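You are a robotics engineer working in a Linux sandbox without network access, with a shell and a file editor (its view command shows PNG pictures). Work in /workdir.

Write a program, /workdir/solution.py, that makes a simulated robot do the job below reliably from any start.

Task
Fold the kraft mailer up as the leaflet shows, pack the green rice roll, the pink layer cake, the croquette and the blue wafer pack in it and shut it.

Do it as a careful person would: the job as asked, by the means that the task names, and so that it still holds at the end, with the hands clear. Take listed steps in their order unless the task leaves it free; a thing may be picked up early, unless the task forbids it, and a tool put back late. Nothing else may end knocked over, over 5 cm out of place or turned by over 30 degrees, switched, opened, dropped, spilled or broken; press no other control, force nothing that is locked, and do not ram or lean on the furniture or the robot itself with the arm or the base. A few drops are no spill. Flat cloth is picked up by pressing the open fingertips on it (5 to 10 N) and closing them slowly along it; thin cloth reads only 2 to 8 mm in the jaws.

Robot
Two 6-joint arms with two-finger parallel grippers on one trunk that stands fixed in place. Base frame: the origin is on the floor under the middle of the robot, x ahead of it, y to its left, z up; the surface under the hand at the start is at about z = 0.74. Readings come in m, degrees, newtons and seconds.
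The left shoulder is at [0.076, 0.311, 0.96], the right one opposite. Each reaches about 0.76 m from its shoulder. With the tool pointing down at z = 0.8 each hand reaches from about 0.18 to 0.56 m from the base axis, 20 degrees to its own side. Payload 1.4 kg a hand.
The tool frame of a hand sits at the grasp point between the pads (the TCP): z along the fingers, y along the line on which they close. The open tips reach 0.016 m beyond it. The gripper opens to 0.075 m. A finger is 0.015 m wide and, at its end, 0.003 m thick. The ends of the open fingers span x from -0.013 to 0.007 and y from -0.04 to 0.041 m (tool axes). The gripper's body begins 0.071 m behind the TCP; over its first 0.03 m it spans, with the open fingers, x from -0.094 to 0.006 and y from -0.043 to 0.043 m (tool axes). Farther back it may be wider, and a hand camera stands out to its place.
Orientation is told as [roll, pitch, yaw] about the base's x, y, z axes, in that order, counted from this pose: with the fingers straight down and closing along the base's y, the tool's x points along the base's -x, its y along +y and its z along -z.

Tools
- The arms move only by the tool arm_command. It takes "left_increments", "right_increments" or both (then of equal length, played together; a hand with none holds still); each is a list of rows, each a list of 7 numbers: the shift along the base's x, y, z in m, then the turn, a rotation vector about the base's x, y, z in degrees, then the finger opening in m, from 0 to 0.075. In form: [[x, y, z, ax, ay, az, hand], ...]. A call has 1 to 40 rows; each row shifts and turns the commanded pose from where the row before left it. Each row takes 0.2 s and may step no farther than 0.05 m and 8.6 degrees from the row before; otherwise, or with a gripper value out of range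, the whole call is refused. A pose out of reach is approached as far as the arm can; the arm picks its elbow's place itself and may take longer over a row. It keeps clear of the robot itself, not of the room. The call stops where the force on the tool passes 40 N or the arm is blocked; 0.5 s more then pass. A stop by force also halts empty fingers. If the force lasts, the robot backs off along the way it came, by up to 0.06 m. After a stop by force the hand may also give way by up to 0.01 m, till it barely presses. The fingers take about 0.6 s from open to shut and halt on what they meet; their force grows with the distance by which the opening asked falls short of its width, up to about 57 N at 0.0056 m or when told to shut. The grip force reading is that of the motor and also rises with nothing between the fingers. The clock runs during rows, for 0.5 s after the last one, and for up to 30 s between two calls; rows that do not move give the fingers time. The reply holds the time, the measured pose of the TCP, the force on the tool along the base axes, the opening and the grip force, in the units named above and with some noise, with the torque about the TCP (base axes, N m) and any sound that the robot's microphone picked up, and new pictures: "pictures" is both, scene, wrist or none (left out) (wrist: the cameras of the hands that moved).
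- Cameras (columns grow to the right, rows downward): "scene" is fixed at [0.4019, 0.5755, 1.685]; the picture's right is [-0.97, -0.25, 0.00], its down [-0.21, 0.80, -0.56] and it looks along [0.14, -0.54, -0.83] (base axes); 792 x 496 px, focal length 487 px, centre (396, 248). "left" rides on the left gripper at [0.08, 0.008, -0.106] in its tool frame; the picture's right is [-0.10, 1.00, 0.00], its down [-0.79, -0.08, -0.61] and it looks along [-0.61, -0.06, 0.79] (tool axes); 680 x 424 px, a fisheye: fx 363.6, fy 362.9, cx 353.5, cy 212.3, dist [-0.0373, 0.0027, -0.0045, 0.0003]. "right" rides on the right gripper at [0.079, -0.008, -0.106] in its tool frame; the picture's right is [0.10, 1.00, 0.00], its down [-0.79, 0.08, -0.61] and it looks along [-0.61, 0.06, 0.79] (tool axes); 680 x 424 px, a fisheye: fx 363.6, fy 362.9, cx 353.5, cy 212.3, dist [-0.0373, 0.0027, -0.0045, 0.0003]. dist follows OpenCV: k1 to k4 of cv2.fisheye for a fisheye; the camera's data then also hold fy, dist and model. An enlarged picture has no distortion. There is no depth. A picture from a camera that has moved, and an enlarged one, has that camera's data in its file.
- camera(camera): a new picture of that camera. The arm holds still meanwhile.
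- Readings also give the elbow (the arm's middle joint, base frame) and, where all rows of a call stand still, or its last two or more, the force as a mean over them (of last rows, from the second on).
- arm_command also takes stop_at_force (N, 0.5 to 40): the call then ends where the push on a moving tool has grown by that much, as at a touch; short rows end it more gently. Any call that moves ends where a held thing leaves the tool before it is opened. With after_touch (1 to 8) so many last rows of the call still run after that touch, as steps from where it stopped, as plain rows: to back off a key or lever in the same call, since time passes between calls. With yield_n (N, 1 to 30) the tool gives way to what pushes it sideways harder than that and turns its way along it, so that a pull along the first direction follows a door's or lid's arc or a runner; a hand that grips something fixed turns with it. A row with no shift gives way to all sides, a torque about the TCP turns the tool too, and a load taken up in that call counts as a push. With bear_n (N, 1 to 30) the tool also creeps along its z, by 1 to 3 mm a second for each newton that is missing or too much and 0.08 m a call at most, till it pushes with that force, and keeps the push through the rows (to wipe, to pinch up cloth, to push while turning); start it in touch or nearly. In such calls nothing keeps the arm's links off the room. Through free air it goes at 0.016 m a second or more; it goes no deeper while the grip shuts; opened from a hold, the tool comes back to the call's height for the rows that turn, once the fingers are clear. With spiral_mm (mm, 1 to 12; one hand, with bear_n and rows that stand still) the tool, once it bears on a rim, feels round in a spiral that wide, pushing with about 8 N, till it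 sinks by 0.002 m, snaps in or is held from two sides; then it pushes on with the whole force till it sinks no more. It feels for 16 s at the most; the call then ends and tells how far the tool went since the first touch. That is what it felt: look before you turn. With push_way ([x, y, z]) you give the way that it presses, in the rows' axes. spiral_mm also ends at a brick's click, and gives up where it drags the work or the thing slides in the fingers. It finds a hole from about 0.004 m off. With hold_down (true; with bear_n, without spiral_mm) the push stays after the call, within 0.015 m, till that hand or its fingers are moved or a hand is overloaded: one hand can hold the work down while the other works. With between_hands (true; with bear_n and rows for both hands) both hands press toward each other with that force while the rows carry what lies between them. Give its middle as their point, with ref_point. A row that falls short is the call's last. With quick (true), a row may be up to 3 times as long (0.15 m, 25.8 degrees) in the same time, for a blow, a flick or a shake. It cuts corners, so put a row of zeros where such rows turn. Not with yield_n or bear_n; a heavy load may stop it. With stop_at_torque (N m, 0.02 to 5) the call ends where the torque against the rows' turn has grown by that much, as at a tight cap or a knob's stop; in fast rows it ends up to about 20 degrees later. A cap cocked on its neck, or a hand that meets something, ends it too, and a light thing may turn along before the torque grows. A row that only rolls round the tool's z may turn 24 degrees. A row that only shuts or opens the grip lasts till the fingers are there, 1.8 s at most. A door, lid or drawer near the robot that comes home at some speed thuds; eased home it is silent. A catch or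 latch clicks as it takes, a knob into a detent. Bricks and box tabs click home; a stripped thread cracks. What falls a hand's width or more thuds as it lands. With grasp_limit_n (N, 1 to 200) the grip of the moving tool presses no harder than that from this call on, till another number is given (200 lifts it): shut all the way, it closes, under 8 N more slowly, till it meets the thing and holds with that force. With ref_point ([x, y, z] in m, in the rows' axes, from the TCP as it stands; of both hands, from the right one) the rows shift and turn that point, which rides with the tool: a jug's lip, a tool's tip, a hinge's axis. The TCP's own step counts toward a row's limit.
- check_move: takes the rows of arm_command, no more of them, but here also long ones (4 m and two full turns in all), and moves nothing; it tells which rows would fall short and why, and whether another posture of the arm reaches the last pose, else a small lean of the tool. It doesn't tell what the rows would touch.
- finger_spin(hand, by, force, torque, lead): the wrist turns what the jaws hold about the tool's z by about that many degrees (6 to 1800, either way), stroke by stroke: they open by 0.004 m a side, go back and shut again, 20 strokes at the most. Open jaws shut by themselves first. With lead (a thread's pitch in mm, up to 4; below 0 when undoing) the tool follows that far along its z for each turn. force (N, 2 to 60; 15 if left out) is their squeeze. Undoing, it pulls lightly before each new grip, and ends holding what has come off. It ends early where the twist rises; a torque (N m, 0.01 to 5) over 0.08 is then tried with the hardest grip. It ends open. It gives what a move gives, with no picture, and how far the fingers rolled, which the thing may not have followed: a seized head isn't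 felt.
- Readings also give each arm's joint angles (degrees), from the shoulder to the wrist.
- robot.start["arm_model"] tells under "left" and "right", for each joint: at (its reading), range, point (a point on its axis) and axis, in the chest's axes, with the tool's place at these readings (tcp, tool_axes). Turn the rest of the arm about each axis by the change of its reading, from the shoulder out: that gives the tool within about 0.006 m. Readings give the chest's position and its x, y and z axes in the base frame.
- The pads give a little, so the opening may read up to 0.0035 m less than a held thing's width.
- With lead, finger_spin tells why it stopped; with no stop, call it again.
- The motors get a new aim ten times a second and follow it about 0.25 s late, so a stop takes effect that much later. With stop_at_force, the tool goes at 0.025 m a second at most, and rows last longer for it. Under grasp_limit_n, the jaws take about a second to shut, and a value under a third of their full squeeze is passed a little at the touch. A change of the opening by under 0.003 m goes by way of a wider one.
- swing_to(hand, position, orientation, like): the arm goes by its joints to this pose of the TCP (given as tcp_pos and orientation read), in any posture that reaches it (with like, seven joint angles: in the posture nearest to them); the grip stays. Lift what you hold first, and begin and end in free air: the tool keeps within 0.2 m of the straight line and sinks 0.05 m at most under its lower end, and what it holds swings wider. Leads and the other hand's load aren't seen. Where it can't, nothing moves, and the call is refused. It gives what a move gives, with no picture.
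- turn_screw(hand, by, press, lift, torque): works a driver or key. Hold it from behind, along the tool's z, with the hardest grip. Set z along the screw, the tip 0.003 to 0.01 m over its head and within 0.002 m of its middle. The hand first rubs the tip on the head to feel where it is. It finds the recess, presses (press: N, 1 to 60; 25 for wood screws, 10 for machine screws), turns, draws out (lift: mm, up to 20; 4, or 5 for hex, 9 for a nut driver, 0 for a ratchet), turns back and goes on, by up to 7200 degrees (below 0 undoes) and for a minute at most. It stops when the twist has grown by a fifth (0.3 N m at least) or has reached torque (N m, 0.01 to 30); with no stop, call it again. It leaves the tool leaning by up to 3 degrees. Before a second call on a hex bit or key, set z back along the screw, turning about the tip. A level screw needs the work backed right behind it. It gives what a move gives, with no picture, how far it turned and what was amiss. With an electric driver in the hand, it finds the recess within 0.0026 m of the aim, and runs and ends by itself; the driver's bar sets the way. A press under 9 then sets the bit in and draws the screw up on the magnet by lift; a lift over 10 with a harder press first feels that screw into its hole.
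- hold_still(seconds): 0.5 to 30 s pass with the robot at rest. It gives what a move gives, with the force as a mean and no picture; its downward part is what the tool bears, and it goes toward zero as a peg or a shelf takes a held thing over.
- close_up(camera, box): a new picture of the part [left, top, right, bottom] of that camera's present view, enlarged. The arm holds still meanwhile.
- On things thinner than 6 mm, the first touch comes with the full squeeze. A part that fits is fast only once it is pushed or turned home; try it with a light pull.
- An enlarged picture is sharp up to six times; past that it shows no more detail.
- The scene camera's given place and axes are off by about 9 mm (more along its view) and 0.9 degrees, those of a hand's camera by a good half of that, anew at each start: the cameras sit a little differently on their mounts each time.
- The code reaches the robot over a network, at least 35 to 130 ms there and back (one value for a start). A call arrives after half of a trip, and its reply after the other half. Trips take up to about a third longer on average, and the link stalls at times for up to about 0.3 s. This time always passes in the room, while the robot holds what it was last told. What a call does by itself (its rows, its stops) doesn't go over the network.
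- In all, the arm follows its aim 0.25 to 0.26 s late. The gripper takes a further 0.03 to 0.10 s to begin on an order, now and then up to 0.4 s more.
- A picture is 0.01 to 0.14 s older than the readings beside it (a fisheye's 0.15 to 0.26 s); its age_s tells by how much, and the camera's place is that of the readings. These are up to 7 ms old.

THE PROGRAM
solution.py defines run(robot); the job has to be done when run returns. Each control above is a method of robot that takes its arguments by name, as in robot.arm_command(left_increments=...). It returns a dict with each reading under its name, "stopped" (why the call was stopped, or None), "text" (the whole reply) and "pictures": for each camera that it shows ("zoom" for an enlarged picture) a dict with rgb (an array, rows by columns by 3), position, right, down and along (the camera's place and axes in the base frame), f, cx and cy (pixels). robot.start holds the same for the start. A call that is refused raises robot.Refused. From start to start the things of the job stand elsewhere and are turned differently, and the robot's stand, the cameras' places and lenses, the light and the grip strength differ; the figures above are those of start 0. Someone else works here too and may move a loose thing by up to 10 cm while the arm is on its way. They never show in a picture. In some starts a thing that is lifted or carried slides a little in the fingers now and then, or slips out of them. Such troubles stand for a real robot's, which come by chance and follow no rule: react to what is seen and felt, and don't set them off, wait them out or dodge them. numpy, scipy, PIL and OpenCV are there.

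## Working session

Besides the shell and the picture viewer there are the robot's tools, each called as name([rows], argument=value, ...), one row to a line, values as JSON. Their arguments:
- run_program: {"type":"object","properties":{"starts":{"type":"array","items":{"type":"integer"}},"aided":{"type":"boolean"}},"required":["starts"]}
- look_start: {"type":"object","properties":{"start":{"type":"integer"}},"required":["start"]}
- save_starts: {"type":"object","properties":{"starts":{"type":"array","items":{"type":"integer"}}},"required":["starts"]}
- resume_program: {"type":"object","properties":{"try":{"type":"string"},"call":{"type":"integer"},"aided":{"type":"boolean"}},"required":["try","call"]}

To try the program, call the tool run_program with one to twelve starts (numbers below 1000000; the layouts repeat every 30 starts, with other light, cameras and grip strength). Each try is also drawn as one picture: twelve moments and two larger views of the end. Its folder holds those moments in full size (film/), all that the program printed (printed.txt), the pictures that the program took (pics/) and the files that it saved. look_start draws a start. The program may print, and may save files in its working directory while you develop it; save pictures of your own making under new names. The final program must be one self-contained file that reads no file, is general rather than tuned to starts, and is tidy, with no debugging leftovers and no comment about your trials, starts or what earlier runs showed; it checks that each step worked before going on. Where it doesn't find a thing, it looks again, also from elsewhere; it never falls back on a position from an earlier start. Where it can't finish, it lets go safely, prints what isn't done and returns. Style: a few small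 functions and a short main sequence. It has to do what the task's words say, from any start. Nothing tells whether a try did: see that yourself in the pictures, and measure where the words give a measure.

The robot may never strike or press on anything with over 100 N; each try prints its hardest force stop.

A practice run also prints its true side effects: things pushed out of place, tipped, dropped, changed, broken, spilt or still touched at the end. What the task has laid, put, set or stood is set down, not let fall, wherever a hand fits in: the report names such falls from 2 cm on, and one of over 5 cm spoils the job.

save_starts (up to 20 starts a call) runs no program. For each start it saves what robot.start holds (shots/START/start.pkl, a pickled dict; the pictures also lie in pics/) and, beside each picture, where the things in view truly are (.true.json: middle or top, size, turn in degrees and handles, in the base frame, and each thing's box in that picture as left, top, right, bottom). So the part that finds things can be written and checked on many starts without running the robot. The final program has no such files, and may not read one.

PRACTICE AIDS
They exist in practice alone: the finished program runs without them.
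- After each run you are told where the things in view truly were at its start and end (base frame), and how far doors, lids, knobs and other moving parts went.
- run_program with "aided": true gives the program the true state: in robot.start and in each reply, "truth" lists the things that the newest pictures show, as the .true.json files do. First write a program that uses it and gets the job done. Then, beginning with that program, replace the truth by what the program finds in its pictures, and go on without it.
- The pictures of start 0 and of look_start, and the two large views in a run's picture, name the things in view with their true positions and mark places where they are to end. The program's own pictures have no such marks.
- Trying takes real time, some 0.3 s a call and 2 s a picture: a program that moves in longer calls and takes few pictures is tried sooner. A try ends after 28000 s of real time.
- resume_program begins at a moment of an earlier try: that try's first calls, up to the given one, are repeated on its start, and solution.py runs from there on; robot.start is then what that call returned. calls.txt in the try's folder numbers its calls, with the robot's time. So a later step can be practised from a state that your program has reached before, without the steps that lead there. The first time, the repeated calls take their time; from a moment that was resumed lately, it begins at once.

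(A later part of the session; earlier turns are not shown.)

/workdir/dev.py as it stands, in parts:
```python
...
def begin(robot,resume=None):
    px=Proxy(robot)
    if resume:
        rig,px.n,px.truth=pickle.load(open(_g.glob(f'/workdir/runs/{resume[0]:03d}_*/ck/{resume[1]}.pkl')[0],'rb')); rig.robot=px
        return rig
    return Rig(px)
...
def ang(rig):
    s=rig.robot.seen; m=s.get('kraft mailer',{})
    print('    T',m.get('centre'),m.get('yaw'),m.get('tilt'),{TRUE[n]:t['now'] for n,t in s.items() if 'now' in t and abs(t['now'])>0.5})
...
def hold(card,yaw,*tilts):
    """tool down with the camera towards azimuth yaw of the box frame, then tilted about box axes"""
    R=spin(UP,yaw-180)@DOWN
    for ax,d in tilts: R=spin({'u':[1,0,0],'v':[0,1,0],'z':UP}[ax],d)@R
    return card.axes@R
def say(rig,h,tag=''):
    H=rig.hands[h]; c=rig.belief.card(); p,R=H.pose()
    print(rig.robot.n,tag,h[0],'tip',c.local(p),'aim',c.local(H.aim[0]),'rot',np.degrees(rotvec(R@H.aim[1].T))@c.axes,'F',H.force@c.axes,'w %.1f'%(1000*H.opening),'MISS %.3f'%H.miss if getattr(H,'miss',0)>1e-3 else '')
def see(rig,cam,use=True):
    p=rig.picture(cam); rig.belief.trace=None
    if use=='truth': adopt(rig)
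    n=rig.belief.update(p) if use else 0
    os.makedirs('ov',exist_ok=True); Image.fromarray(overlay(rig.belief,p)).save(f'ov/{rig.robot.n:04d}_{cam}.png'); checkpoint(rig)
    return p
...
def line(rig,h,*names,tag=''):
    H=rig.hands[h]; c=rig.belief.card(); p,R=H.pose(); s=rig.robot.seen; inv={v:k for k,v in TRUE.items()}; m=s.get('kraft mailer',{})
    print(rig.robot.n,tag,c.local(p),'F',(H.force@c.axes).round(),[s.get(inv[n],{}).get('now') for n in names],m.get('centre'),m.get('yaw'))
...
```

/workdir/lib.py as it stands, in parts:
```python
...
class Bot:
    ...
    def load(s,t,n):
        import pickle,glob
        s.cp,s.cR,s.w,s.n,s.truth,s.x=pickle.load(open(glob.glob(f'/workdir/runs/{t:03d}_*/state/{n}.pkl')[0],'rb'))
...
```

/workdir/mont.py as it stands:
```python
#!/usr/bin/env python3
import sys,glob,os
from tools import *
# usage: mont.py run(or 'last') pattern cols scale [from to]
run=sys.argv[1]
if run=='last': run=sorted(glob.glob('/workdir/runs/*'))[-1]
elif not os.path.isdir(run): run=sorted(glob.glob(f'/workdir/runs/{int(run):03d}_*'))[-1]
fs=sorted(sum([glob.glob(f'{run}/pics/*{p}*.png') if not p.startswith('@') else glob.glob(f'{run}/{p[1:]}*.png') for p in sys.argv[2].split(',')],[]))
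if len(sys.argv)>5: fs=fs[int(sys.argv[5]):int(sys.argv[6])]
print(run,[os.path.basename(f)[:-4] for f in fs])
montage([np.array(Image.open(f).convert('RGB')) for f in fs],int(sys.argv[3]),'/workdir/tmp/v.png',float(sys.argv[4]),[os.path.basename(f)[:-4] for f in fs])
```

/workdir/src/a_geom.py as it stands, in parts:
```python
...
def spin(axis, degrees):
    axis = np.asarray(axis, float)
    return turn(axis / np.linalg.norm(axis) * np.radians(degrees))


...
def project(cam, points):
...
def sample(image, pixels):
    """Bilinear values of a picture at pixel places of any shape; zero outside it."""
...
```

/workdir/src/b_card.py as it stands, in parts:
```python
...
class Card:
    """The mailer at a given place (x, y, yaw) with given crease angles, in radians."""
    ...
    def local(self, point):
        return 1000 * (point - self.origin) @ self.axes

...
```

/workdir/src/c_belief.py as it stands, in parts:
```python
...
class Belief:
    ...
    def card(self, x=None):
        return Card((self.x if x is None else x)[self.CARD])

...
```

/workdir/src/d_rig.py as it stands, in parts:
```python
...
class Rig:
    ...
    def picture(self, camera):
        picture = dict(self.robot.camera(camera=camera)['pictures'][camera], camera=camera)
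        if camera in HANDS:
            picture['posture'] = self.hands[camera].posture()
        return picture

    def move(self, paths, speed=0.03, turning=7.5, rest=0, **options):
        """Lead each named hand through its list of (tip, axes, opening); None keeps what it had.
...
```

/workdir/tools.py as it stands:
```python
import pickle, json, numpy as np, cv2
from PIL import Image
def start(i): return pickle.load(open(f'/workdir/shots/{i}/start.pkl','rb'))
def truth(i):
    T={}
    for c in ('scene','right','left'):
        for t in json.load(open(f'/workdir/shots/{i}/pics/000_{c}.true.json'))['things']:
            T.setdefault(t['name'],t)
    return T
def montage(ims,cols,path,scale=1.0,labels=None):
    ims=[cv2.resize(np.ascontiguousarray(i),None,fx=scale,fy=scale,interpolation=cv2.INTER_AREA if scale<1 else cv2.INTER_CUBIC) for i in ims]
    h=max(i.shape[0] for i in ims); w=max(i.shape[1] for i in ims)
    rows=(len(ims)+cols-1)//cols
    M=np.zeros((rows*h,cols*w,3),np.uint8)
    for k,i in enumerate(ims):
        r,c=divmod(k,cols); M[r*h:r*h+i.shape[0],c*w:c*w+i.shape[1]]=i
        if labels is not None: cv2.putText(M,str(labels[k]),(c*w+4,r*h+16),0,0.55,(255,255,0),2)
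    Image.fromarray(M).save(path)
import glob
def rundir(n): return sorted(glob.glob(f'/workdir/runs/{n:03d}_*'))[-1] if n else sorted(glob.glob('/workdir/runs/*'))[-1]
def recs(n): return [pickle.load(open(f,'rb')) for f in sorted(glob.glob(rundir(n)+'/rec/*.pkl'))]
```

resume_program(try="015_start15", call=9, aided=true)

```text
start 15: the program ran to its end; ended at 36 s after 34 calls; force stops 0; side effects: order box is still touched; picture: runs/020_start15/film.png
truly, at the start (base frame, m): kraft mailer middle [0.432, 0.083, 0.741], turned -72.0 degrees; green rice roll middle [0.443, 0.393, 0.754], turned -84.0 degrees; kraft mailer inside top [0.436, 0.085, 0.742], turned -72.0 degrees; pink layer cake middle [0.523, 0.396, 0.754], turned -93.0 degrees; croquette middle [0.41, -0.343, 0.754], turned 159.0 degrees; blue wafer pack middle [0.385, -0.419, 0.753], turned 168.0 degrees; kraft mailer left outer wall middle [0.394, 0.2, 0.741], turned to -0.0 degrees (shut 90.0, open 0.0); kraft mailer left front ear middle [0.313, 0.166, 0.741], turned to -0.0 degrees (shut 90.0, open 0.0); kraft mailer left wall top middle [0.384, 0.232, 0.741], turned to 0.0 degrees (shut 90.0, open 0.0); kraft mailer left inner wall middle [0.374, 0.263, 0.741], turned to 0.0 degrees (shut 90.0, open 0.0); kraft mailer right front ear middle [0.384, -0.053, 0.741], turned to -0.0 degrees (shut 90.0, open 0.0); kraft mailer front wall middle [0.348, 0.056, 0.741], turned to 0.0 degrees (shut 90.0, open 0.0); kraft mailer left back ear middle [0.48, 0.22, 0.741], turned to 0.0 degrees (shut 90.0, open 0.0); kraft mailer back wall middle [0.517, 0.111, 0.741], turned to -0.0 degrees (shut 90.0, open 0.0); kraft mailer right wall top middle [0.48, -0.065,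 0.741], turned to 0.0 degrees (shut 90.0, open 0.0); kraft mailer right inner wall middle [0.49, -0.096, 0.741], turned to 0.0 degrees (shut 90.0, open 0.0)
truly, at the end (base frame, m): kraft mailer middle [0.432, 0.083, 0.741], turned -72.0 degrees; green rice roll middle [0.443, 0.393, 0.754], turned -84.0 degrees; kraft mailer inside top [0.436, 0.085, 0.742], turned -72.0 degrees; pink layer cake middle [0.523, 0.396, 0.754], turned -93.0 degrees; croquette middle [0.41, -0.343, 0.754], turned 159.0 degrees; kraft mailer right inner wall middle [0.491, -0.096, 0.741], turned to -0.2 degrees (shut 90.0, open 0.0); kraft mailer front wall middle [0.348, 0.056, 0.741], turned to 0.0 degrees (shut 90.0, open 0.0); kraft mailer right wall top middle [0.481, -0.065, 0.741], turned to -0.2 degrees (shut 90.0, open 0.0); kraft mailer back wall middle [0.517, 0.111, 0.741], turned to 0.0 degrees (shut 90.0, open 0.0); kraft mailer right outer wall middle [0.47, -0.034, 0.741], turned to 0.2 degrees (shut 90.0, open 0.0); kraft mailer right front ear middle [0.385, -0.053, 0.741], turned to 0.0 degrees (shut 90.0, open 0.0); kraft mailer left outer wall middle [0.394, 0.2, 0.741], turned to 0.0 degrees (shut 90.0, open 0.0); kraft mailer right back ear middle [0.551, 0.001, 0.741], turned to 0.0 degrees (shut 90.0, open 0.0); kraft mailer left front ear middle [0.313, 0.166, 0.741], turned to 0.0 degrees (shut 90.0, open 0.0); kraft mailer left back ear middle [0.48, 0.22, 0.741], turned to 0.0 degrees (shut 90.0, open 0.0); kraft mailer left wall top middle [0.384, 0.232, 0.741], turned to -0.0 degrees (shut 90.0, open 0.0)
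truly, parts that move: kraft mailer left outer wall turns from 90 (shut) to 0 (open) degrees: -0 at the start, -0 to -0 on the way, 0 at the end; kraft mailer left front ear turns from 90 (shut) to 0 (open) degrees: -0 at the start, -0 to -0 on the way, 0 at the end; kraft mailer left wall top turns from 90 (shut) to 0 (open) degrees: 0 at the start, 0 to 0 on the way, -0 at the end; kraft mailer left inner wall turns from 90 (shut) to 0 (open) degrees: 0 at the start, 0 to 0 on the way, 0 at the end; kraft mailer right front ear turns from 90 (shut) to 0 (open) degrees: -0 at the start, -0 to -0 on the way, 0 at the end; kraft mailer front wall turns from 90 (shut) to 0 (open) degrees: 0 at the start, 0 to 0 on the way, 0 at the end; kraft mailer left back ear turns from 90 (shut) to 0 (open) degrees: 0 at the start, 0 to 0 on the way, 0 at the end; kraft mailer back wall turns from 90 (shut) to 0 (open) degrees: -0 at the start, -0 to -0 on the way, 0 at the end
11  l tip [ 17.8 -12.5   6.1] aim [ 20. -10. -20.] rot [-0.5  0.4  0.1] F [-6.  -6.2 16.5] w 75.1 
-90 18 0 25
14  r tip [228.6  -3.5  -1.9] aim [229.8  -3.  -11.2] rot [-0.1  0.7 -0.3] F [ 0.1 -2.4  5.5] w 0.0 
z0 -0.8731669493013969
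17 -3 [218.1  -3.   -3.1] F [6. 3. 1.] [0.0, -0.0, -0.0] [0.432, 0.083, 0.741] -72.0
19 6 [218.2  -2.2   2.5] F [ 4.  3. -3.] [0.8, 0.8, 0.8] [0.432, 0.083, 0.741] -72.0
21 12 [196.3  -1.   13.2] F [ 0. -3. -1.] [0.6, 1.0, 0.9] [0.432, 0.083, 0.741] -72.0
23 off [248.1  -3.   33.2] F [ -2. -11.   0.] [0.6, 1.0, 0.9] [0.432, 0.083, 0.741] -72.0
-90 18 0.05 25
26  r tip [204.3  -4.6   6.2] aim [205.9  -4.   -3.6] rot [0.1 0.  0. ] F [ 0.8 -3.5  6.9] w 50.0 
z0 -0.49775769656636903
29 -3 [190.7  -3.3   6.2] F [4. 1. 1.] [0.5, 1.0, 0.9] [0.432, 0.083, 0.741] -72.0
31 6 [190.7  -1.9  10.6] F [ 5.  1. -1.] [2.0, 1.1, 1.0] [0.432, 0.083, 0.741] -72.0
33 12 [189.9  -1.6  17.8] F [ 4. -1. -0.] [2.2, 4.3, 4.1] [0.432, 0.083, 0.741] -72.0
35 16 [189.5  -1.6  22.2] F [ 3.  8. -1.] [3.4, 4.9, 4.7] [0.432, 0.083, 0.741] -72.0
37 20 [188.5  -1.7  27.7] F [ 2. -1. -0.] [4.7, 6.5, 6.2] [0.432, 0.083, 0.741] -72.0
39 26 [186.7  -1.8  33.2] F [ 2.  0. -0.] [5.1, 8.7, 8.4] [0.432, 0.083, 0.741] -72.0
41 34 [185.   -1.6  41. ] F [ 4.  0. -1.] [8.0, 9.4, 9.1] [0.432, 0.083, 0.741] -72.0
43 off [225.8  -3.5  38.9] F [-0. -4.  1.] [0.2, -0.2, -0.2] [0.432, 0.083, 0.741] -72.0
```

```bash
cd /workdir; cat > solution.py <<'E'
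import sys
sys.path.insert(0,'/workdir')
from dev import *
def run(robot):
    rig=begin(robot,(20,41)); B=rig.belief.card(); h='right'; w=0.05; v=-10
    def pose(u,z,tilt,w=w):
        R=hold(B,-90,('v',tilt),('u',8)); y=R[:,1]*np.sign(R[:,1]@B.axes[:,0])
        return B.at(u,v,z)-y*w/2-0.0055*R[:,0],R,w
    def arc(a,r,tilt,w=w): return pose(91.7+r*np.cos(np.radians(a)),r*np.sin(np.radians(a)),tilt,w)
    def G(*p,tag=''):
        rig.move({h:list(p)}); see(rig,h,False); line(rig,h,'outer R','top R','inner R',tag=tag)
    G(arc(25,100,30),tag=25)
    G(arc(35,85,40),tag=35)
    rig.picture('scene')
    G(arc(50,75,40),tag=50)
    G(arc(65,60,40),tag=65)
    rig.picture('scene')
    G(arc(80,50,40),tag=80)
    rig.picture('scene')
    G(arc(60,80,40),arc(30,140,40),tag='off')
    rig.picture('scene')
    robot.hold_still(seconds=10); rig.robot.n+=1
    see(rig,h,False); ang(rig)
E
```

```text
(no output)
```

resume_program(try="020_start15", call=41, aided=true)

```text
start 15: the program ran to its end; ended at 54 s after 18 calls; force stops 0; side effects: order box is still touched; picture: runs/021_start15/film.png
truly, at the start (base frame, m): kraft mailer middle [0.432, 0.083, 0.741], turned -72.0 degrees; green rice roll middle [0.443, 0.393, 0.754], turned -84.0 degrees; kraft mailer inside top [0.436, 0.085, 0.742], turned -72.0 degrees; pink layer cake middle [0.523, 0.396, 0.754], turned -93.0 degrees; croquette middle [0.41, -0.343, 0.754], turned 159.0 degrees; blue wafer pack middle [0.385, -0.419, 0.753], turned 168.0 degrees; kraft mailer left outer wall middle [0.394, 0.2, 0.741], turned to -0.0 degrees (shut 90.0, open 0.0); kraft mailer left front ear middle [0.313, 0.166, 0.741], turned to -0.0 degrees (shut 90.0, open 0.0); kraft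 mailer left wall top middle [0.384, 0.232, 0.741], turned to 0.0 degrees (shut 90.0, open 0.0); kraft mailer left inner wall middle [0.374, 0.263, 0.741], turned to 0.0 degrees (shut 90.0, open 0.0); kraft mailer right front ear middle [0.384, -0.053, 0.741], turned to -0.0 degrees (shut 90.0, open 0.0); kraft mailer front wall middle [0.348, 0.056, 0.741], turned to 0.0 degrees (shut 90.0, open 0.0); kraft mailer left back ear middle [0.48, 0.22, 0.741], turned to 0.0 degrees (shut 90.0, open 0.0); kraft mailer back wall middle [0.517, 0.111, 0.741], turned to -0.0 degrees (shut 90.0, open 0.0); kraft mailer right wall top middle [0.48, -0.065, 0.741], turned to 0.0 degrees (shut 90.0, open 0.0); kraft mailer right inner wall middle [0.49, -0.096, 0.741], turned to 0.0 degrees (shut 90.0, open 0.0)
truly, at the end (base frame, m): kraft mailer middle [0.432, 0.083, 0.741], turned -72.0 degrees; green rice roll middle [0.443, 0.393, 0.754], turned -84.0 degrees; kraft mailer inside top [0.436, 0.085, 0.742], turned -72.0 degrees; pink layer cake middle [0.523, 0.396, 0.754], turned -93.0 degrees; croquette middle [0.41, -0.343, 0.754], turned 159.0 degrees; kraft mailer right inner wall middle [0.483, -0.071, 0.787], turned to 8.0 degrees (shut 90.0, open 0.0); kraft mailer front wall middle [0.348, 0.056, 0.741], turned to 0.0 degrees (shut 90.0, open 0.0); kraft mailer right wall top middle [0.48, -0.063, 0.755], turned to 55.3 degrees (shut 90.0, open 0.0); kraft mailer back wall middle [0.517, 0.111, 0.741], turned to 0.0 degrees (shut 90.0, open 0.0); kraft mailer right outer wall middle [0.47, -0.033, 0.747], turned to 11.1 degrees (shut 90.0, open 0.0); kraft mailer right front ear middle [0.385, -0.053, 0.741], turned to 0.0 degrees (shut 90.0, open 0.0); kraft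 mailer left outer wall middle [0.394, 0.2, 0.741], turned to 0.0 degrees (shut 90.0, open 0.0); kraft mailer right back ear middle [0.551, 0.001, 0.741], turned to 0.0 degrees (shut 90.0, open 0.0); kraft mailer left front ear middle [0.314, 0.166, 0.741], turned to 0.0 degrees (shut 90.0, open 0.0); kraft mailer left back ear middle [0.48, 0.22, 0.741], turned to 0.0 degrees (shut 90.0, open 0.0); kraft mailer left wall top middle [0.384, 0.232, 0.741], turned to -0.0 degrees (shut 90.0, open 0.0)
truly, parts that move: kraft mailer left outer wall turns from 90 (shut) to 0 (open) degrees: -0 at the start, -0 to -0 on the way, 0 at the end; kraft mailer left front ear turns from 90 (shut) to 0 (open) degrees: -0 at the start, -0 to -0 on the way, 0 at the end; kraft mailer left wall top turns from 90 (shut) to 0 (open) degrees: 0 at the start, 0 to 0 on the way, -0 at the end; kraft mailer left inner wall turns from 90 (shut) to 0 (open) degrees: 0 at the start, 0 to 0 on the way, 0 at the end; kraft mailer right front ear turns from 90 (shut) to 0 (open) degrees: -0 at the start, -0 to -0 on the way, 0 at the end; kraft mailer front wall turns from 90 (shut) to 0 (open) degrees: 0 at the start, 0 to 0 on the way, 0 at the end; kraft mailer left back ear turns from 90 (shut) to 0 (open) degrees: 0 at the start, 0 to 0 on the way, 0 at the end; kraft mailer back wall turns from 90 (shut) to 0 (open) degrees: -0 at the start, -0 to -0 on the way, 0 at the end
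43 25 [174.6  -2.8  56.2] F [  3. -10.   1.] [9.3, 16.4, 14.9] [0.432, 0.083, 0.741] -72.0
45 35 [150.9  -3.7  65.9] F [  0. -11.   1.] [12.8, 30.2, 17.8] [0.432, 0.083, 0.741] -72.0
48 50 [129.   -4.4  72.3] F [ 4. 10. -1.] [21.9, 49.0, 22.0] [0.432, 0.083, 0.741] -72.0
50 65 [103.8  -4.5  71. ] F [ 2.  8. -0.] [30.1, 85.6, 19.7] [0.432, 0.083, 0.741] -72.0
53 80 [86.9 -4.4 67.6] F [ 3. -1.  2.] [23.8, 109.6, 16.6] [0.432, 0.083, 0.741] -72.0
56 off [193.2  -7.8  86.5] F [-2. -8. -1.] [11.1, 55.3, 8.0] [0.432, 0.083, 0.741] -72.0
    T [0.432, 0.083, 0.741] -72.0 0 {'inner R': 8.0, 'top R': 55.3, 'outer R': 11.1}
```

```bash
cd /workdir; python3 mont.py last scene,right 4 0.42
```

```text
/workdir/runs/021_start15 ['049_right', '051_right', '053_right', '054_scene', '056_right', '058_right', '059_scene', '061_right', '062_scene', '064_right', '065_scene', '068_right']
```

View /workdir/tmp/v.png

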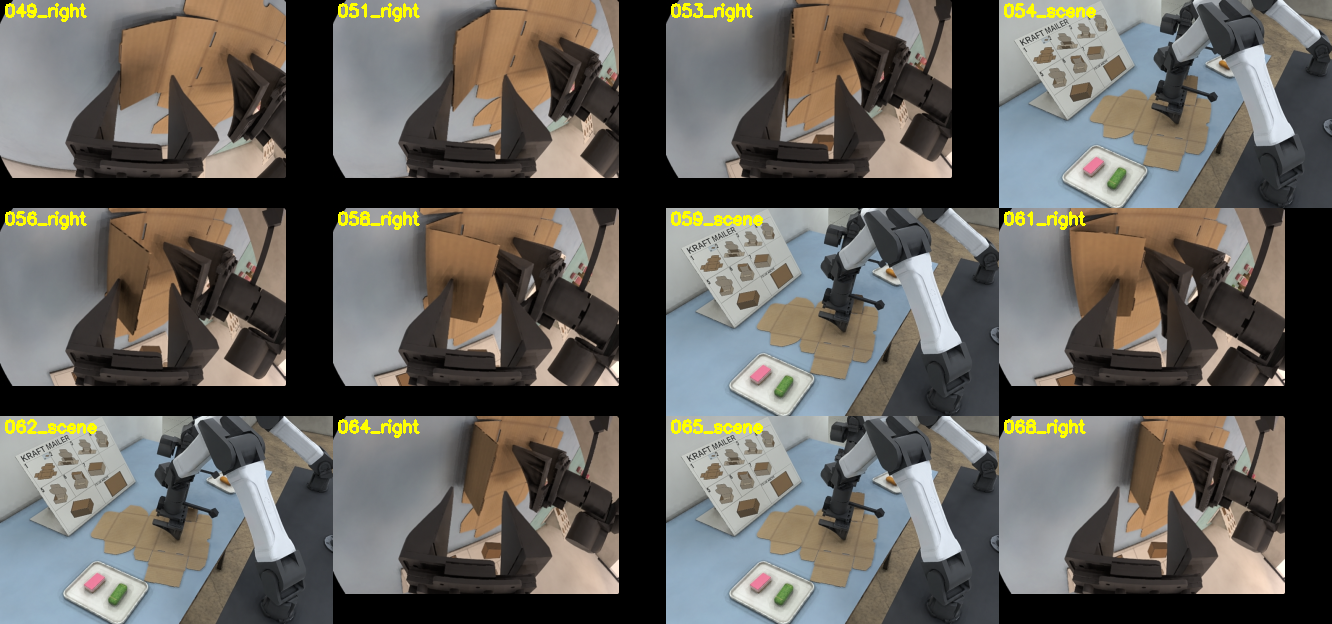

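```bash
cd /workdir; cat > solution.py <<'E'
import sys
sys.path.insert(0,'/workdir')
from dev import *
def run(robot):
    rig=begin(robot,(21,53)); B=rig.belief.card(); h='right'; w=0.05; v=-10
    def pose(u,z,tilt,w=w):
        R=hold(B,-90,('v',tilt),('u',8)); y=R[:,1]*np.sign(R[:,1]@B.axes[:,0])
        return B.at(u,v,z)-y*w/2-0.0055*R[:,0],R,w
    def G(*p,tag=''):
        rig.move({h:list(p)}); see(rig,h,False); line(rig,h,'outer R','top R','inner R',tag=tag)
    G(pose(115,70,40),tag='a')
    G(pose(135,90,40),tag='b')
    G(pose(160,110,40),tag='c')
    G(pose(200,100,40,0),pose(190,40,40,0),tag='d')
    G(pose(150,40,40,0),tag='e')
    G(pose(125,35,30,0),tag='f')
    G(pose(115,15,20,0),tag='g')
    G(pose(115,0,20,0),tag='h')
    G(pose(115,-15,20,0),tag='i')
    G(pose(140,40,20,0),pose(190,90,20,0),tag='off')
E
```

```text
(no output)
```

resume_program(try="021_start15", call=53, aided=true)

```text
start 15: the program ran to its end; ended at 55 s after 20 calls; force stops 0; side effects: order box is still touched; picture: runs/022_start15/film.png
truly, at the start (base frame, m): kraft mailer middle [0.432, 0.083, 0.741], turned -72.0 degrees; green rice roll middle [0.443, 0.393, 0.754], turned -84.0 degrees; kraft mailer inside top [0.436, 0.085, 0.742], turned -72.0 degrees; pink layer cake middle [0.523, 0.396, 0.754], turned -93.0 degrees; croquette middle [0.41, -0.343, 0.754], turned 159.0 degrees; blue wafer pack middle [0.385, -0.419, 0.753], turned 168.0 degrees; kraft mailer left outer wall middle [0.394, 0.2, 0.741], turned to -0.0 degrees (shut 90.0, open 0.0); kraft mailer left front ear middle [0.313, 0.166, 0.741], turned to -0.0 degrees (shut 90.0, open 0.0); kraft mailer left wall top middle [0.384, 0.232, 0.741], turned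 to 0.0 degrees (shut 90.0, open 0.0); kraft mailer left inner wall middle [0.374, 0.263, 0.741], turned to 0.0 degrees (shut 90.0, open 0.0); kraft mailer right front ear middle [0.384, -0.053, 0.741], turned to -0.0 degrees (shut 90.0, open 0.0); kraft mailer front wall middle [0.348, 0.056, 0.741], turned to 0.0 degrees (shut 90.0, open 0.0); kraft mailer left back ear middle [0.48, 0.22, 0.741], turned to 0.0 degrees (shut 90.0, open 0.0); kraft mailer back wall middle [0.517, 0.111, 0.741], turned to -0.0 degrees (shut 90.0, open 0.0); kraft mailer right wall top middle [0.48, -0.065, 0.741], turned to 0.0 degrees (shut 90.0, open 0.0); kraft mailer right inner wall middle [0.49, -0.096, 0.741], turned to 0.0 degrees (shut 90.0, open 0.0)
truly, at the end (base frame, m): kraft mailer middle [0.432, 0.083, 0.741], turned -72.0 degrees; green rice roll middle [0.443, 0.393, 0.754], turned -84.0 degrees; kraft mailer inside top [0.436, 0.085, 0.742], turned -72.0 degrees; pink layer cake middle [0.523, 0.396, 0.754], turned -93.0 degrees; croquette middle [0.41, -0.343, 0.754], turned 159.0 degrees; kraft mailer front wall middle [0.348, 0.056, 0.741], turned to 0.0 degrees (shut 90.0, open 0.0); kraft mailer right inner wall middle [0.478, -0.056, 0.782], turned to 9.8 degrees (shut 90.0, open 0.0); kraft mailer back wall middle [0.517, 0.111, 0.741], turned to 0.0 degrees (shut 90.0, open 0.0); kraft mailer right wall top middle [0.48, -0.062, 0.75], turned to 85.9 degrees (shut 90.0, open 0.0); kraft mailer right outer wall middle [0.47, -0.033, 0.744], turned to 6.2 degrees (shut 90.0, open 0.0); kraft mailer right front ear middle [0.385, -0.053, 0.741], turned to 0.0 degrees (shut 90.0, open 0.0); kraft mailer left outer wall middle [0.394, 0.2, 0.741], turned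 to 0.0 degrees (shut 90.0, open 0.0); kraft mailer right back ear middle [0.551, 0.001, 0.741], turned to 0.0 degrees (shut 90.0, open 0.0); kraft mailer left front ear middle [0.314, 0.166, 0.741], turned to 0.0 degrees (shut 90.0, open 0.0); kraft mailer left back ear middle [0.48, 0.22, 0.741], turned to 0.0 degrees (shut 90.0, open 0.0); kraft mailer left wall top middle [0.384, 0.232, 0.741], turned to -0.0 degrees (shut 90.0, open 0.0)
truly, parts that move: kraft mailer left outer wall turns from 90 (shut) to 0 (open) degrees: -0 at the start, -0 to -0 on the way, 0 at the end; kraft mailer left front ear turns from 90 (shut) to 0 (open) degrees: -0 at the start, -0 to -0 on the way, 0 at the end; kraft mailer left wall top turns from 90 (shut) to 0 (open) degrees: 0 at the start, 0 to 0 on the way, -0 at the end; kraft mailer left inner wall turns from 90 (shut) to 0 (open) degrees: 0 at the start, 0 to 0 on the way, 0 at the end; kraft mailer right front ear turns from 90 (shut) to 0 (open) degrees: -0 at the start, -0 to -0 on the way, 0 at the end; kraft mailer front wall turns from 90 (shut) to 0 (open) degrees: 0 at the start, 0 to 0 on the way, 0 at the end; kraft mailer left back ear turns from 90 (shut) to 0 (open) degrees: 0 at the start, 0 to 0 on the way, 0 at the end; kraft mailer back wall turns from 90 (shut) to 0 (open) degrees: -0 at the start, -0 to -0 on the way, 0 at the end
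55 a [97.7 -6.9 84.5] F [-2.  5. -2.] [18.9, 92.1, 13.9] [0.432, 0.083, 0.741] -72.0
57 b [117.3  -6.1 108.2] F [ 0.  4. -2.] [10.2, 54.2, 7.6] [0.432, 0.083, 0.741] -72.0
59 c [141.6  -7.1 127.7] F [ 1.  7. -1.] [10.2, 54.0, 7.6] [0.432, 0.083, 0.741] -72.0
61 d [190.1  -5.9  40.1] F [1. 1. 1.] [10.2, 54.0, 7.6] [0.432, 0.083, 0.741] -72.0
63 e [152.1  -5.5  40.8] F [ 1.  4. -3.] [16.3, 67.2, 9.9] [0.432, 0.083, 0.741] -72.0
65 f [131.3  -4.9  35.2] F [3. 5. 1.] [18.9, 112.4, 14.7] [0.432, 0.083, 0.741] -72.0
67 g [118.6  -2.9  19.1] F [ 1. -3.  2.] [6.4, 143.7, 15.3] [0.432, 0.083, 0.741] -72.0
69 h [117.   -3.5   4.2] F [1. 1. 5.] [-0.0, 156.0, 22.7] [0.432, 0.083, 0.741] -72.0
71 i [116.8  -3.5   2.5] F [ 2. -2.  9.] [-0.0, 155.8, 24.2] [0.432, 0.083, 0.741] -72.0
73 off [190.   -4.5  92.1] F [-0. -2. -2.] [6.2, 85.9, 9.8] [0.432, 0.083, 0.741] -72.0
```

```bash
cd /workdir; cat > tmp/lay.py <<'E'
import sys; sys.path.insert(0,'/workdir')
from dev import *
from tools import start,truth,montage
ims=[]
S=0.005
for i in range(30):
    st=start(i); T=truth(i)
    xs,ys=np.meshgrid(np.arange(0.95,0.05,-S),np.arange(0.65,-0.7,-S),indexing='ij')
    P=np.stack([xs,ys,np.full_like(xs,0.74)],-1)
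    im=sample(st['pictures']['scene']['rgb'],project(st['pictures']['scene'],P)).copy()
    px=lambda p:(int((0.65-p[1])/S),int((0.95-p[0])/S))
    m=T['kraft mailer']; c=Card(np.r_[m['centre'][:2],np.radians(m['yaw']),np.zeros(16)])
    for p in c.rim()[0]: cv2.circle(im,px(p),0,(255,0,0),-1)
    c=Card(np.r_[0.36,0,-np.pi/2,np.zeros(16)])
    for p in c.rim()[0][::2]: cv2.circle(im,px(p),0,(0,255,0),-1)
    ims.append(im)
montage(ims,5,'tmp/v.png',1.0,[f"{i} {truth(i)['kraft mailer']['yaw']:.0f}" for i in range(30)])
E
python3 tmp/lay.py
```

```text
(no output)
```

View /workdir/tmp/v.png

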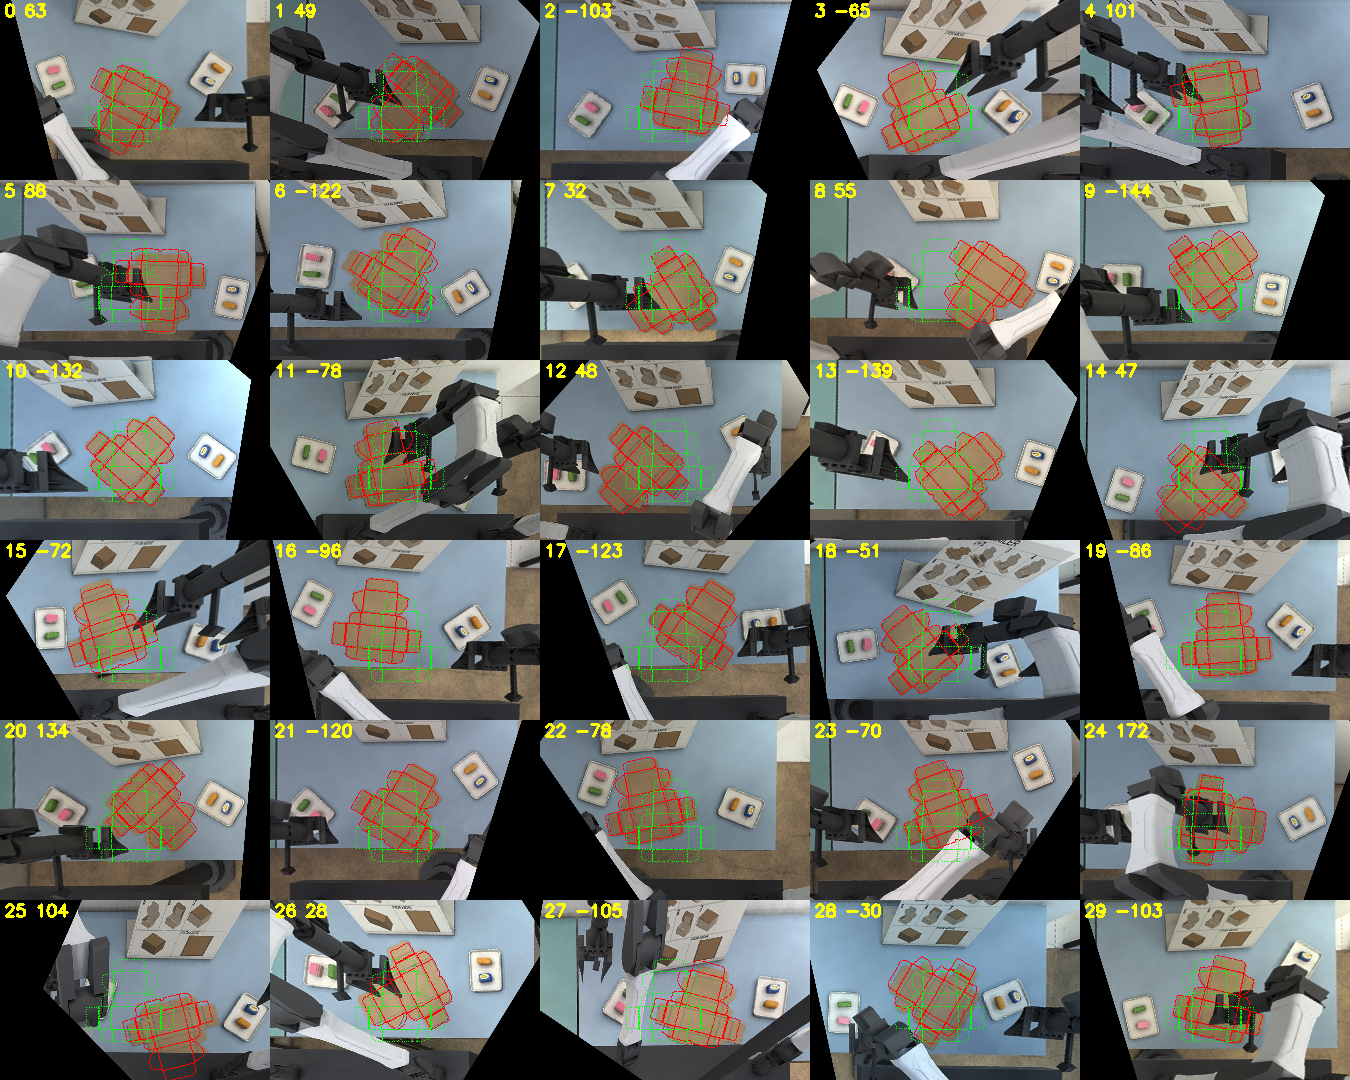

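```bash
cd /workdir; cat > tmp/lay2.py <<'E'
import sys,json; sys.path.insert(0,'/workdir')
from dev import *
from tools import start,truth
names=set()
for i in range(30):
    L=[]
    for c in ('scene','right','left'):
        for t in json.load(open(f'/workdir/shots/{i}/pics/000_{c}.true.json'))['things']:
            names.add(t['name'])
            if 'tray' in t['name'] and not any(np.allclose(t['centre'],x['centre'],atol=.01) for x in L): L.append(t)
    T=truth(i); m=T['kraft mailer']
    sn=[np.mean([T[n]['centre'][:2] for n in g if n in T],0) if any(n in T for n in g) else None for g in (('green rice roll','pink layer cake'),('croquette','blue wafer pack'))]
    print(i,m['centre'][:2],m['yaw'],[(t['centre'][:2],t['yaw']) for t in L],[None if s is None else s.round(2).tolist() for s in sn])
print([n for n in names if 'kraft' not in n])
E
python3 tmp/lay2.py
```

```text
0 [0.464, -0.024] 63.0 [([0.557, 0.392], -71.0)] [[0.56, 0.39], [0.57, -0.39]]
1 [0.5, -0.096] 49.0 [([0.425, 0.361], 52.0)] [[0.42, 0.36], [0.52, -0.42]]
2 [0.42, -0.076] -103.0 [([0.392, 0.404], -125.0), ([0.572, -0.376], -3.0)] [[0.39, 0.4], [0.57, -0.38]]
3 [0.348, 0.072] -65.0 [] [[0.43, 0.43], [0.4, -0.33]]
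4 [0.509, -0.027] 101.0 [] [[0.38, 0.3], [0.41, -0.51]]
5 [0.485, -0.148] 88.0 [] [[0.49, 0.25], [0.37, -0.5]]
6 [0.43, 0.037] -122.0 [] [[0.51, 0.37], [0.38, -0.35]]
7 [0.407, -0.066] 32.0 [([0.427, 0.476], 123.0)] [[0.43, 0.48], [0.51, -0.31]]
8 [0.48, -0.253] 55.0 [([0.486, -0.561], 74.0), ([0.446, 0.238], -36.0)] [[0.45, 0.24], [0.49, -0.56]]
9 [0.465, 0.037] -144.0 [([0.463, 0.44], -2.0)] [[0.46, 0.44], [0.39, -0.3]]
10 [0.404, 0.022] -132.0 [] [[0.47, 0.4], [0.46, -0.42]]
11 [0.358, 0.036] -78.0 [] [[0.48, 0.42], [0.31, -0.29]]
12 [0.442, 0.103] 48.0 [] [[0.36, 0.5], [0.55, -0.37]]
13 [0.347, -0.047] -139.0 [([0.482, 0.316], -117.0)] [[0.48, 0.32], [0.44, -0.46]]
14 [0.347, 0.019] 47.0 [] [[0.31, 0.45], [0.45, -0.35]]
15 [0.432, 0.083] -72.0 [] [[0.48, 0.39], [0.4, -0.38]]
16 [0.461, 0.118] -96.0 [([0.512, -0.327], 35.0)] [[0.62, 0.44], [0.51, -0.33]]
17 [0.462, -0.105] -123.0 [] [[0.63, 0.28], [0.5, -0.45]]
18 [0.355, 0.057] -51.0 [] [[0.43, 0.42], [0.33, -0.32]]
19 [0.396, -0.081] -86.0 [([0.539, 0.331], 111.0)] [[0.54, 0.33], [0.52, -0.38]]
20 [0.558, -0.081] 134.0 [] [[0.51, 0.3], [0.54, -0.46]]
21 [0.446, 0.03] -120.0 [] [[0.49, 0.45], [0.67, -0.36]]
22 [0.468, 0.099] -78.0 [([0.519, -0.337], 159.0)] [[0.63, 0.38], [0.52, -0.34]]
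23 [0.456, -0.045] -70.0 [([0.456, 0.322], 146.0)] [[0.46, 0.32], [0.71, -0.48]]
24 [0.45, 0.015] 172.0 [] [[0.45, 0.37], [0.46, -0.47]]
25 [0.343, -0.188] 104.0 [([0.379, -0.535], -122.0), ([0.48, 0.19], 71.0)] [[0.48, 0.19], [0.38, -0.54]]
26 [0.52, -0.1] 28.0 [([0.571, 0.326], -7.0)] [[0.57, 0.33], [0.59, -0.44]]
27 [0.353, -0.127] -105.0 [([0.46, 0.251], 58.0), ([0.473, -0.474], -99.0)] [[0.46, 0.25], [0.47, -0.47]]
28 [0.443, -0.024] -30.0 [([0.407, 0.487], 88.0)] [[0.41, 0.49], [0.48, -0.31]]
29 [0.375, -0.038] -103.0 [([0.369, 0.361], 102.0)] [[0.37, 0.36], [0.63, -0.43]]
['snack tray', 'melon juice bottle', 'blue wafer pack', 'mango juice bottle', 'pink layer cake', 'green rice roll', 'croquette', 'guava juice bottle']
```

```bash
cd /workdir; cat > solution.py <<'E'
import sys
sys.path.insert(0,'/workdir')
from dev import *
def run(robot):
    rig=begin(robot,(20,13)); B=rig.belief.card(); h='right'; H=rig.hands[h]
    def trial(az,tilt,w,over,rows,v=-10):
        def pose(u,z):
            R=hold(B,az,('v',tilt),('u',8)); y=R[:,1]*np.sign(R[:,1]@B.axes[:,0])
            return B.at(u,v,z)-(y*w/2 if az==-90 else 0)-0.0055*R[:,0],R,w
        off=B.local(pose(0,0)[0])-[0,v,0]
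        rig.move({h:[pose(230,15),pose(230,4),pose(229,-10)]})
        z0=B.local(H.pose()[0])[2]-off[2]+1
        rig.move({h:[pose(226,z0-3),pose(216,z0-2),pose(218-over,z0-2)]}); p0=B.local(H.pose()[0])-off
        rig.move({h:[pose(218-over,z0-2+20*(k+1)/rows) for k in range(rows)]}); p1=B.local(H.pose()[0])-off
        see(rig,h,False); s=rig.robot.seen
        print((az,tilt,w,over,rows),round(z0,1),p0,p1,[s['right '+n]['now'] for n in ('outer wall','wall top','inner wall')],s['kraft mailer']['centre'][:2])
        rig.move({h:[pose(235,25),pose(208,25),pose(208,-8),pose(208,15)]})
    for a in [(-90,18,.05,12,1),(-90,18,.05,12,6),(-90,18,.05,25,1),(-90,8,.05,12,2),(-90,8,.05,25,2),(-90,30,.05,15,2),(-90,45,.05,15,2),
              (-90,15,0,12,2),(-90,30,0,15,2),(-90,45,0,15,2),(0,30,0,15,2),(0,45,0,15,2),(0,55,0,15,2),(0,10,0,15,2)]:
        trial(*a)
E
```

```text
(no output)
```

resume_program(try="020_start15", call=13, aided=true)

```text
start 15: the program ran to its end; ended at 100 s after 70 calls; force stops 1, the hardest at 40 N; side effects: order box is still touched; picture: runs/023_start15/film.png
truly, at the start (base frame, m): kraft mailer middle [0.432, 0.083, 0.741], turned -72.0 degrees; green rice roll middle [0.443, 0.393, 0.754], turned -84.0 degrees; kraft mailer inside top [0.436, 0.085, 0.742], turned -72.0 degrees; pink layer cake middle [0.523, 0.396, 0.754], turned -93.0 degrees; croquette middle [0.41, -0.343, 0.754], turned 159.0 degrees; blue wafer pack middle [0.385, -0.419, 0.753], turned 168.0 degrees; kraft mailer left outer wall middle [0.394, 0.2, 0.741], turned to -0.0 degrees (shut 90.0, open 0.0); kraft mailer left front ear middle [0.313, 0.166, 0.741], turned to -0.0 degrees (shut 90.0, open 0.0); kraft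 mailer left wall top middle [0.384, 0.232, 0.741], turned to 0.0 degrees (shut 90.0, open 0.0); kraft mailer left inner wall middle [0.374, 0.263, 0.741], turned to 0.0 degrees (shut 90.0, open 0.0); kraft mailer right front ear middle [0.384, -0.053, 0.741], turned to -0.0 degrees (shut 90.0, open 0.0); kraft mailer front wall middle [0.348, 0.056, 0.741], turned to 0.0 degrees (shut 90.0, open 0.0); kraft mailer left back ear middle [0.48, 0.22, 0.741], turned to 0.0 degrees (shut 90.0, open 0.0); kraft mailer back wall middle [0.517, 0.111, 0.741], turned to -0.0 degrees (shut 90.0, open 0.0); kraft mailer right wall top middle [0.48, -0.065, 0.741], turned to 0.0 degrees (shut 90.0, open 0.0); kraft mailer right inner wall middle [0.49, -0.096, 0.741], turned to 0.0 degrees (shut 90.0, open 0.0)
truly, at the end (base frame, m): kraft mailer middle [0.433, 0.085, 0.741], turned -72.0 degrees; green rice roll middle [0.443, 0.393, 0.754], turned -84.0 degrees; kraft mailer inside top [0.436, 0.086, 0.742], turned -72.0 degrees; pink layer cake middle [0.523, 0.396, 0.754], turned -93.0 degrees; croquette middle [0.41, -0.343, 0.754], turned 159.0 degrees; kraft mailer right inner wall middle [0.491, -0.095, 0.741], turned to 0.1 degrees (shut 90.0, open 0.0); kraft mailer right wall top middle [0.481, -0.064, 0.741], turned to -0.1 degrees (shut 90.0, open 0.0); kraft mailer front wall middle [0.348, 0.057, 0.741], turned to 0.1 degrees (shut 90.0, open 0.0); kraft mailer right outer wall middle [0.47, -0.032, 0.741], turned to 0.0 degrees (shut 90.0, open 0.0); kraft mailer back wall middle [0.517, 0.112, 0.741], turned to -0.0 degrees (shut 90.0, open 0.0); kraft mailer right front ear middle [0.385, -0.052, 0.741], turned to 0.0 degrees (shut 90.0, open 0.0); kraft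 mailer left outer wall middle [0.395, 0.202, 0.741], turned to 0.1 degrees (shut 90.0, open 0.0); kraft mailer right back ear middle [0.551, 0.002, 0.741], turned to 0.0 degrees (shut 90.0, open 0.0); kraft mailer left front ear middle [0.314, 0.167, 0.741], turned to 0.0 degrees (shut 90.0, open 0.0); kraft mailer left back ear middle [0.48, 0.221, 0.741], turned to 0.1 degrees (shut 90.0, open 0.0); kraft mailer left wall top middle [0.384, 0.233, 0.741], turned to -0.0 degrees (shut 90.0, open 0.0)
truly, parts that move: kraft mailer left outer wall turns from 90 (shut) to 0 (open) degrees: -0 at the start, -0 to 0.1 on the way, 0.1 at the end; kraft mailer left front ear turns from 90 (shut) to 0 (open) degrees: -0 at the start, -0 to -0 on the way, 0 at the end; kraft mailer left wall top turns from 90 (shut) to 0 (open) degrees: 0 at the start, 0 to 0 on the way, -0 at the end; kraft mailer left inner wall turns from 90 (shut) to 0 (open) degrees: 0 at the start, 0 to 0 on the way, 0 at the end; kraft mailer right front ear turns from 90 (shut) to 0 (open) degrees: -0 at the start, -0 to -0 on the way, 0 at the end; kraft mailer front wall turns from 90 (shut) to 0 (open) degrees: 0 at the start, 0 to 0.1 on the way, 0.1 at the end; kraft mailer left back ear turns from 90 (shut) to 0 (open) degrees: 0 at the start, 0 to 0.1 on the way, 0.1 at the end; kraft mailer back wall turns from 90 (shut) to 0 (open) degrees: -0 at the start, -0 to -0 on the way, -0 at the end
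(-90, 18, 0.05, 12, 1) -0.5 [217.1 -10.6  -3.7] [211.5  -9.4  17.7] [0.1, -0.0, -0.0] [0.432, 0.083]
(-90, 18, 0.05, 12, 6) -1.2 [217.1  -9.9  -4.3] [207.1  -8.1  18.2] [0.0, -0.0, 0.0] [0.432, 0.083]
(-90, 18, 0.05, 25, 1) -1.3 [215.6  -8.5  -4.5] [196.3 -10.8  14.7] [0.7, 0.4, 0.3] [0.432, 0.083]
(-90, 8, 0.05, 12, 2) -1.5 [212.9  -8.8  -0.2] [208.2  -8.4  19.2] [0.0, -0.0, 0.0] [0.432, 0.083]
(-90, 8, 0.05, 25, 2) -1.6 [200.3 -10.5  -0.1] [195.2 -10.5  16.8] [0.0, -0.1, 0.0] [0.432, 0.083]
(-90, 30, 0.05, 15, 2) -0.5 [217.4  -7.7  -3.4] [204.6  -9.8  16.8] [0.3, 0.0, 0.0] [0.432, 0.083]
(-90, 45, 0.05, 15, 2) 0.3 [213.6  -8.5  -0.6] [202.5 -11.5  17.6] [0.0, -0.0, 0.0] [0.432, 0.083]
(-90, 15, 0, 12, 2) -1.4 [219.2 -10.8  -3.3] [211.   -9.7  16.8] [0.5, 0.0, 0.0] [0.432, 0.083]
(-90, 30, 0, 15, 2) -1.4 [205.9  -8.9  -1.3] [204.4 -10.3  17. ] [0.0, -0.1, 0.1] [0.433, 0.083]
(-90, 45, 0, 15, 2) -0.8 [205.6  -8.7  -1. ] [203.4 -12.1  16.5] [0.0, -0.1, 0.1] [0.433, 0.084]
(0, 30, 0, 15, 2) -1.1 [217.6 -10.7  -2.2] [205.3 -10.5  17.3] [0.0, -0.1, 0.1] [0.433, 0.084]
(0, 45, 0, 15, 2) -1.2 [218.4 -10.3  -2.8] [203.4  -9.7  17.9] [0.0, -0.0, 0.1] [0.433, 0.083]
(0, 55, 0, 15, 2) -0.9 [206.2  -8.   -1.4] [203.  -12.5  16.3] [0.0, -0.0, 0.0] [0.433, 0.084]
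  ! 79 stopped in row 8 (right hand): the force on the tool passed its limit at 40 N (the readings are from after the stop); the commanded pose is now the measured one stopped in row 8 (right hand): the force on the tool passed its limit at 40 N (the readings are from after the stop); the commanded pose is now the measured one
(0, 10, 0, 15, 2) 1.2 [213.7 -10.7   0.9] [206.5 -14.1  17.1] [0.0, -0.0, -0.0] [0.432, 0.085]
```

```bash
cd /workdir; cat > solution.py <<'E'
import sys
sys.path.insert(0,'/workdir')
from dev import *
def run(robot):
    rig=begin(robot,(15,9)); B=rig.belief.card(); h='left'; H=rig.hands[h]
    rig.move({'right':[(np.array([0.3,-0.3,0.9]),DOWN,0.075)]})
    p,R=B.at(-20,15,-12),hold(B,-90)
    rig.move({h:[(B.at(-20,15,15),None,None),(B.at(-20,0,15),R,None)]}); p=B.at(-20,0,-12)
    rig.move({h:[(p,R,None)]},speed=0.01); say(rig,h)
    p=p+[-0.07,-0.03,0]
    rig.move({h:[(p,R,None)]},speed=0.015); say(rig,h); see(rig,h,False); ang(rig)
    for a in (-20,20,-30):
        rig.move({h:[(p,spin(UP,a)@R,None)]}); say(rig,h); see(rig,h,False); ang(rig)
E
```

```text
(no output)
```

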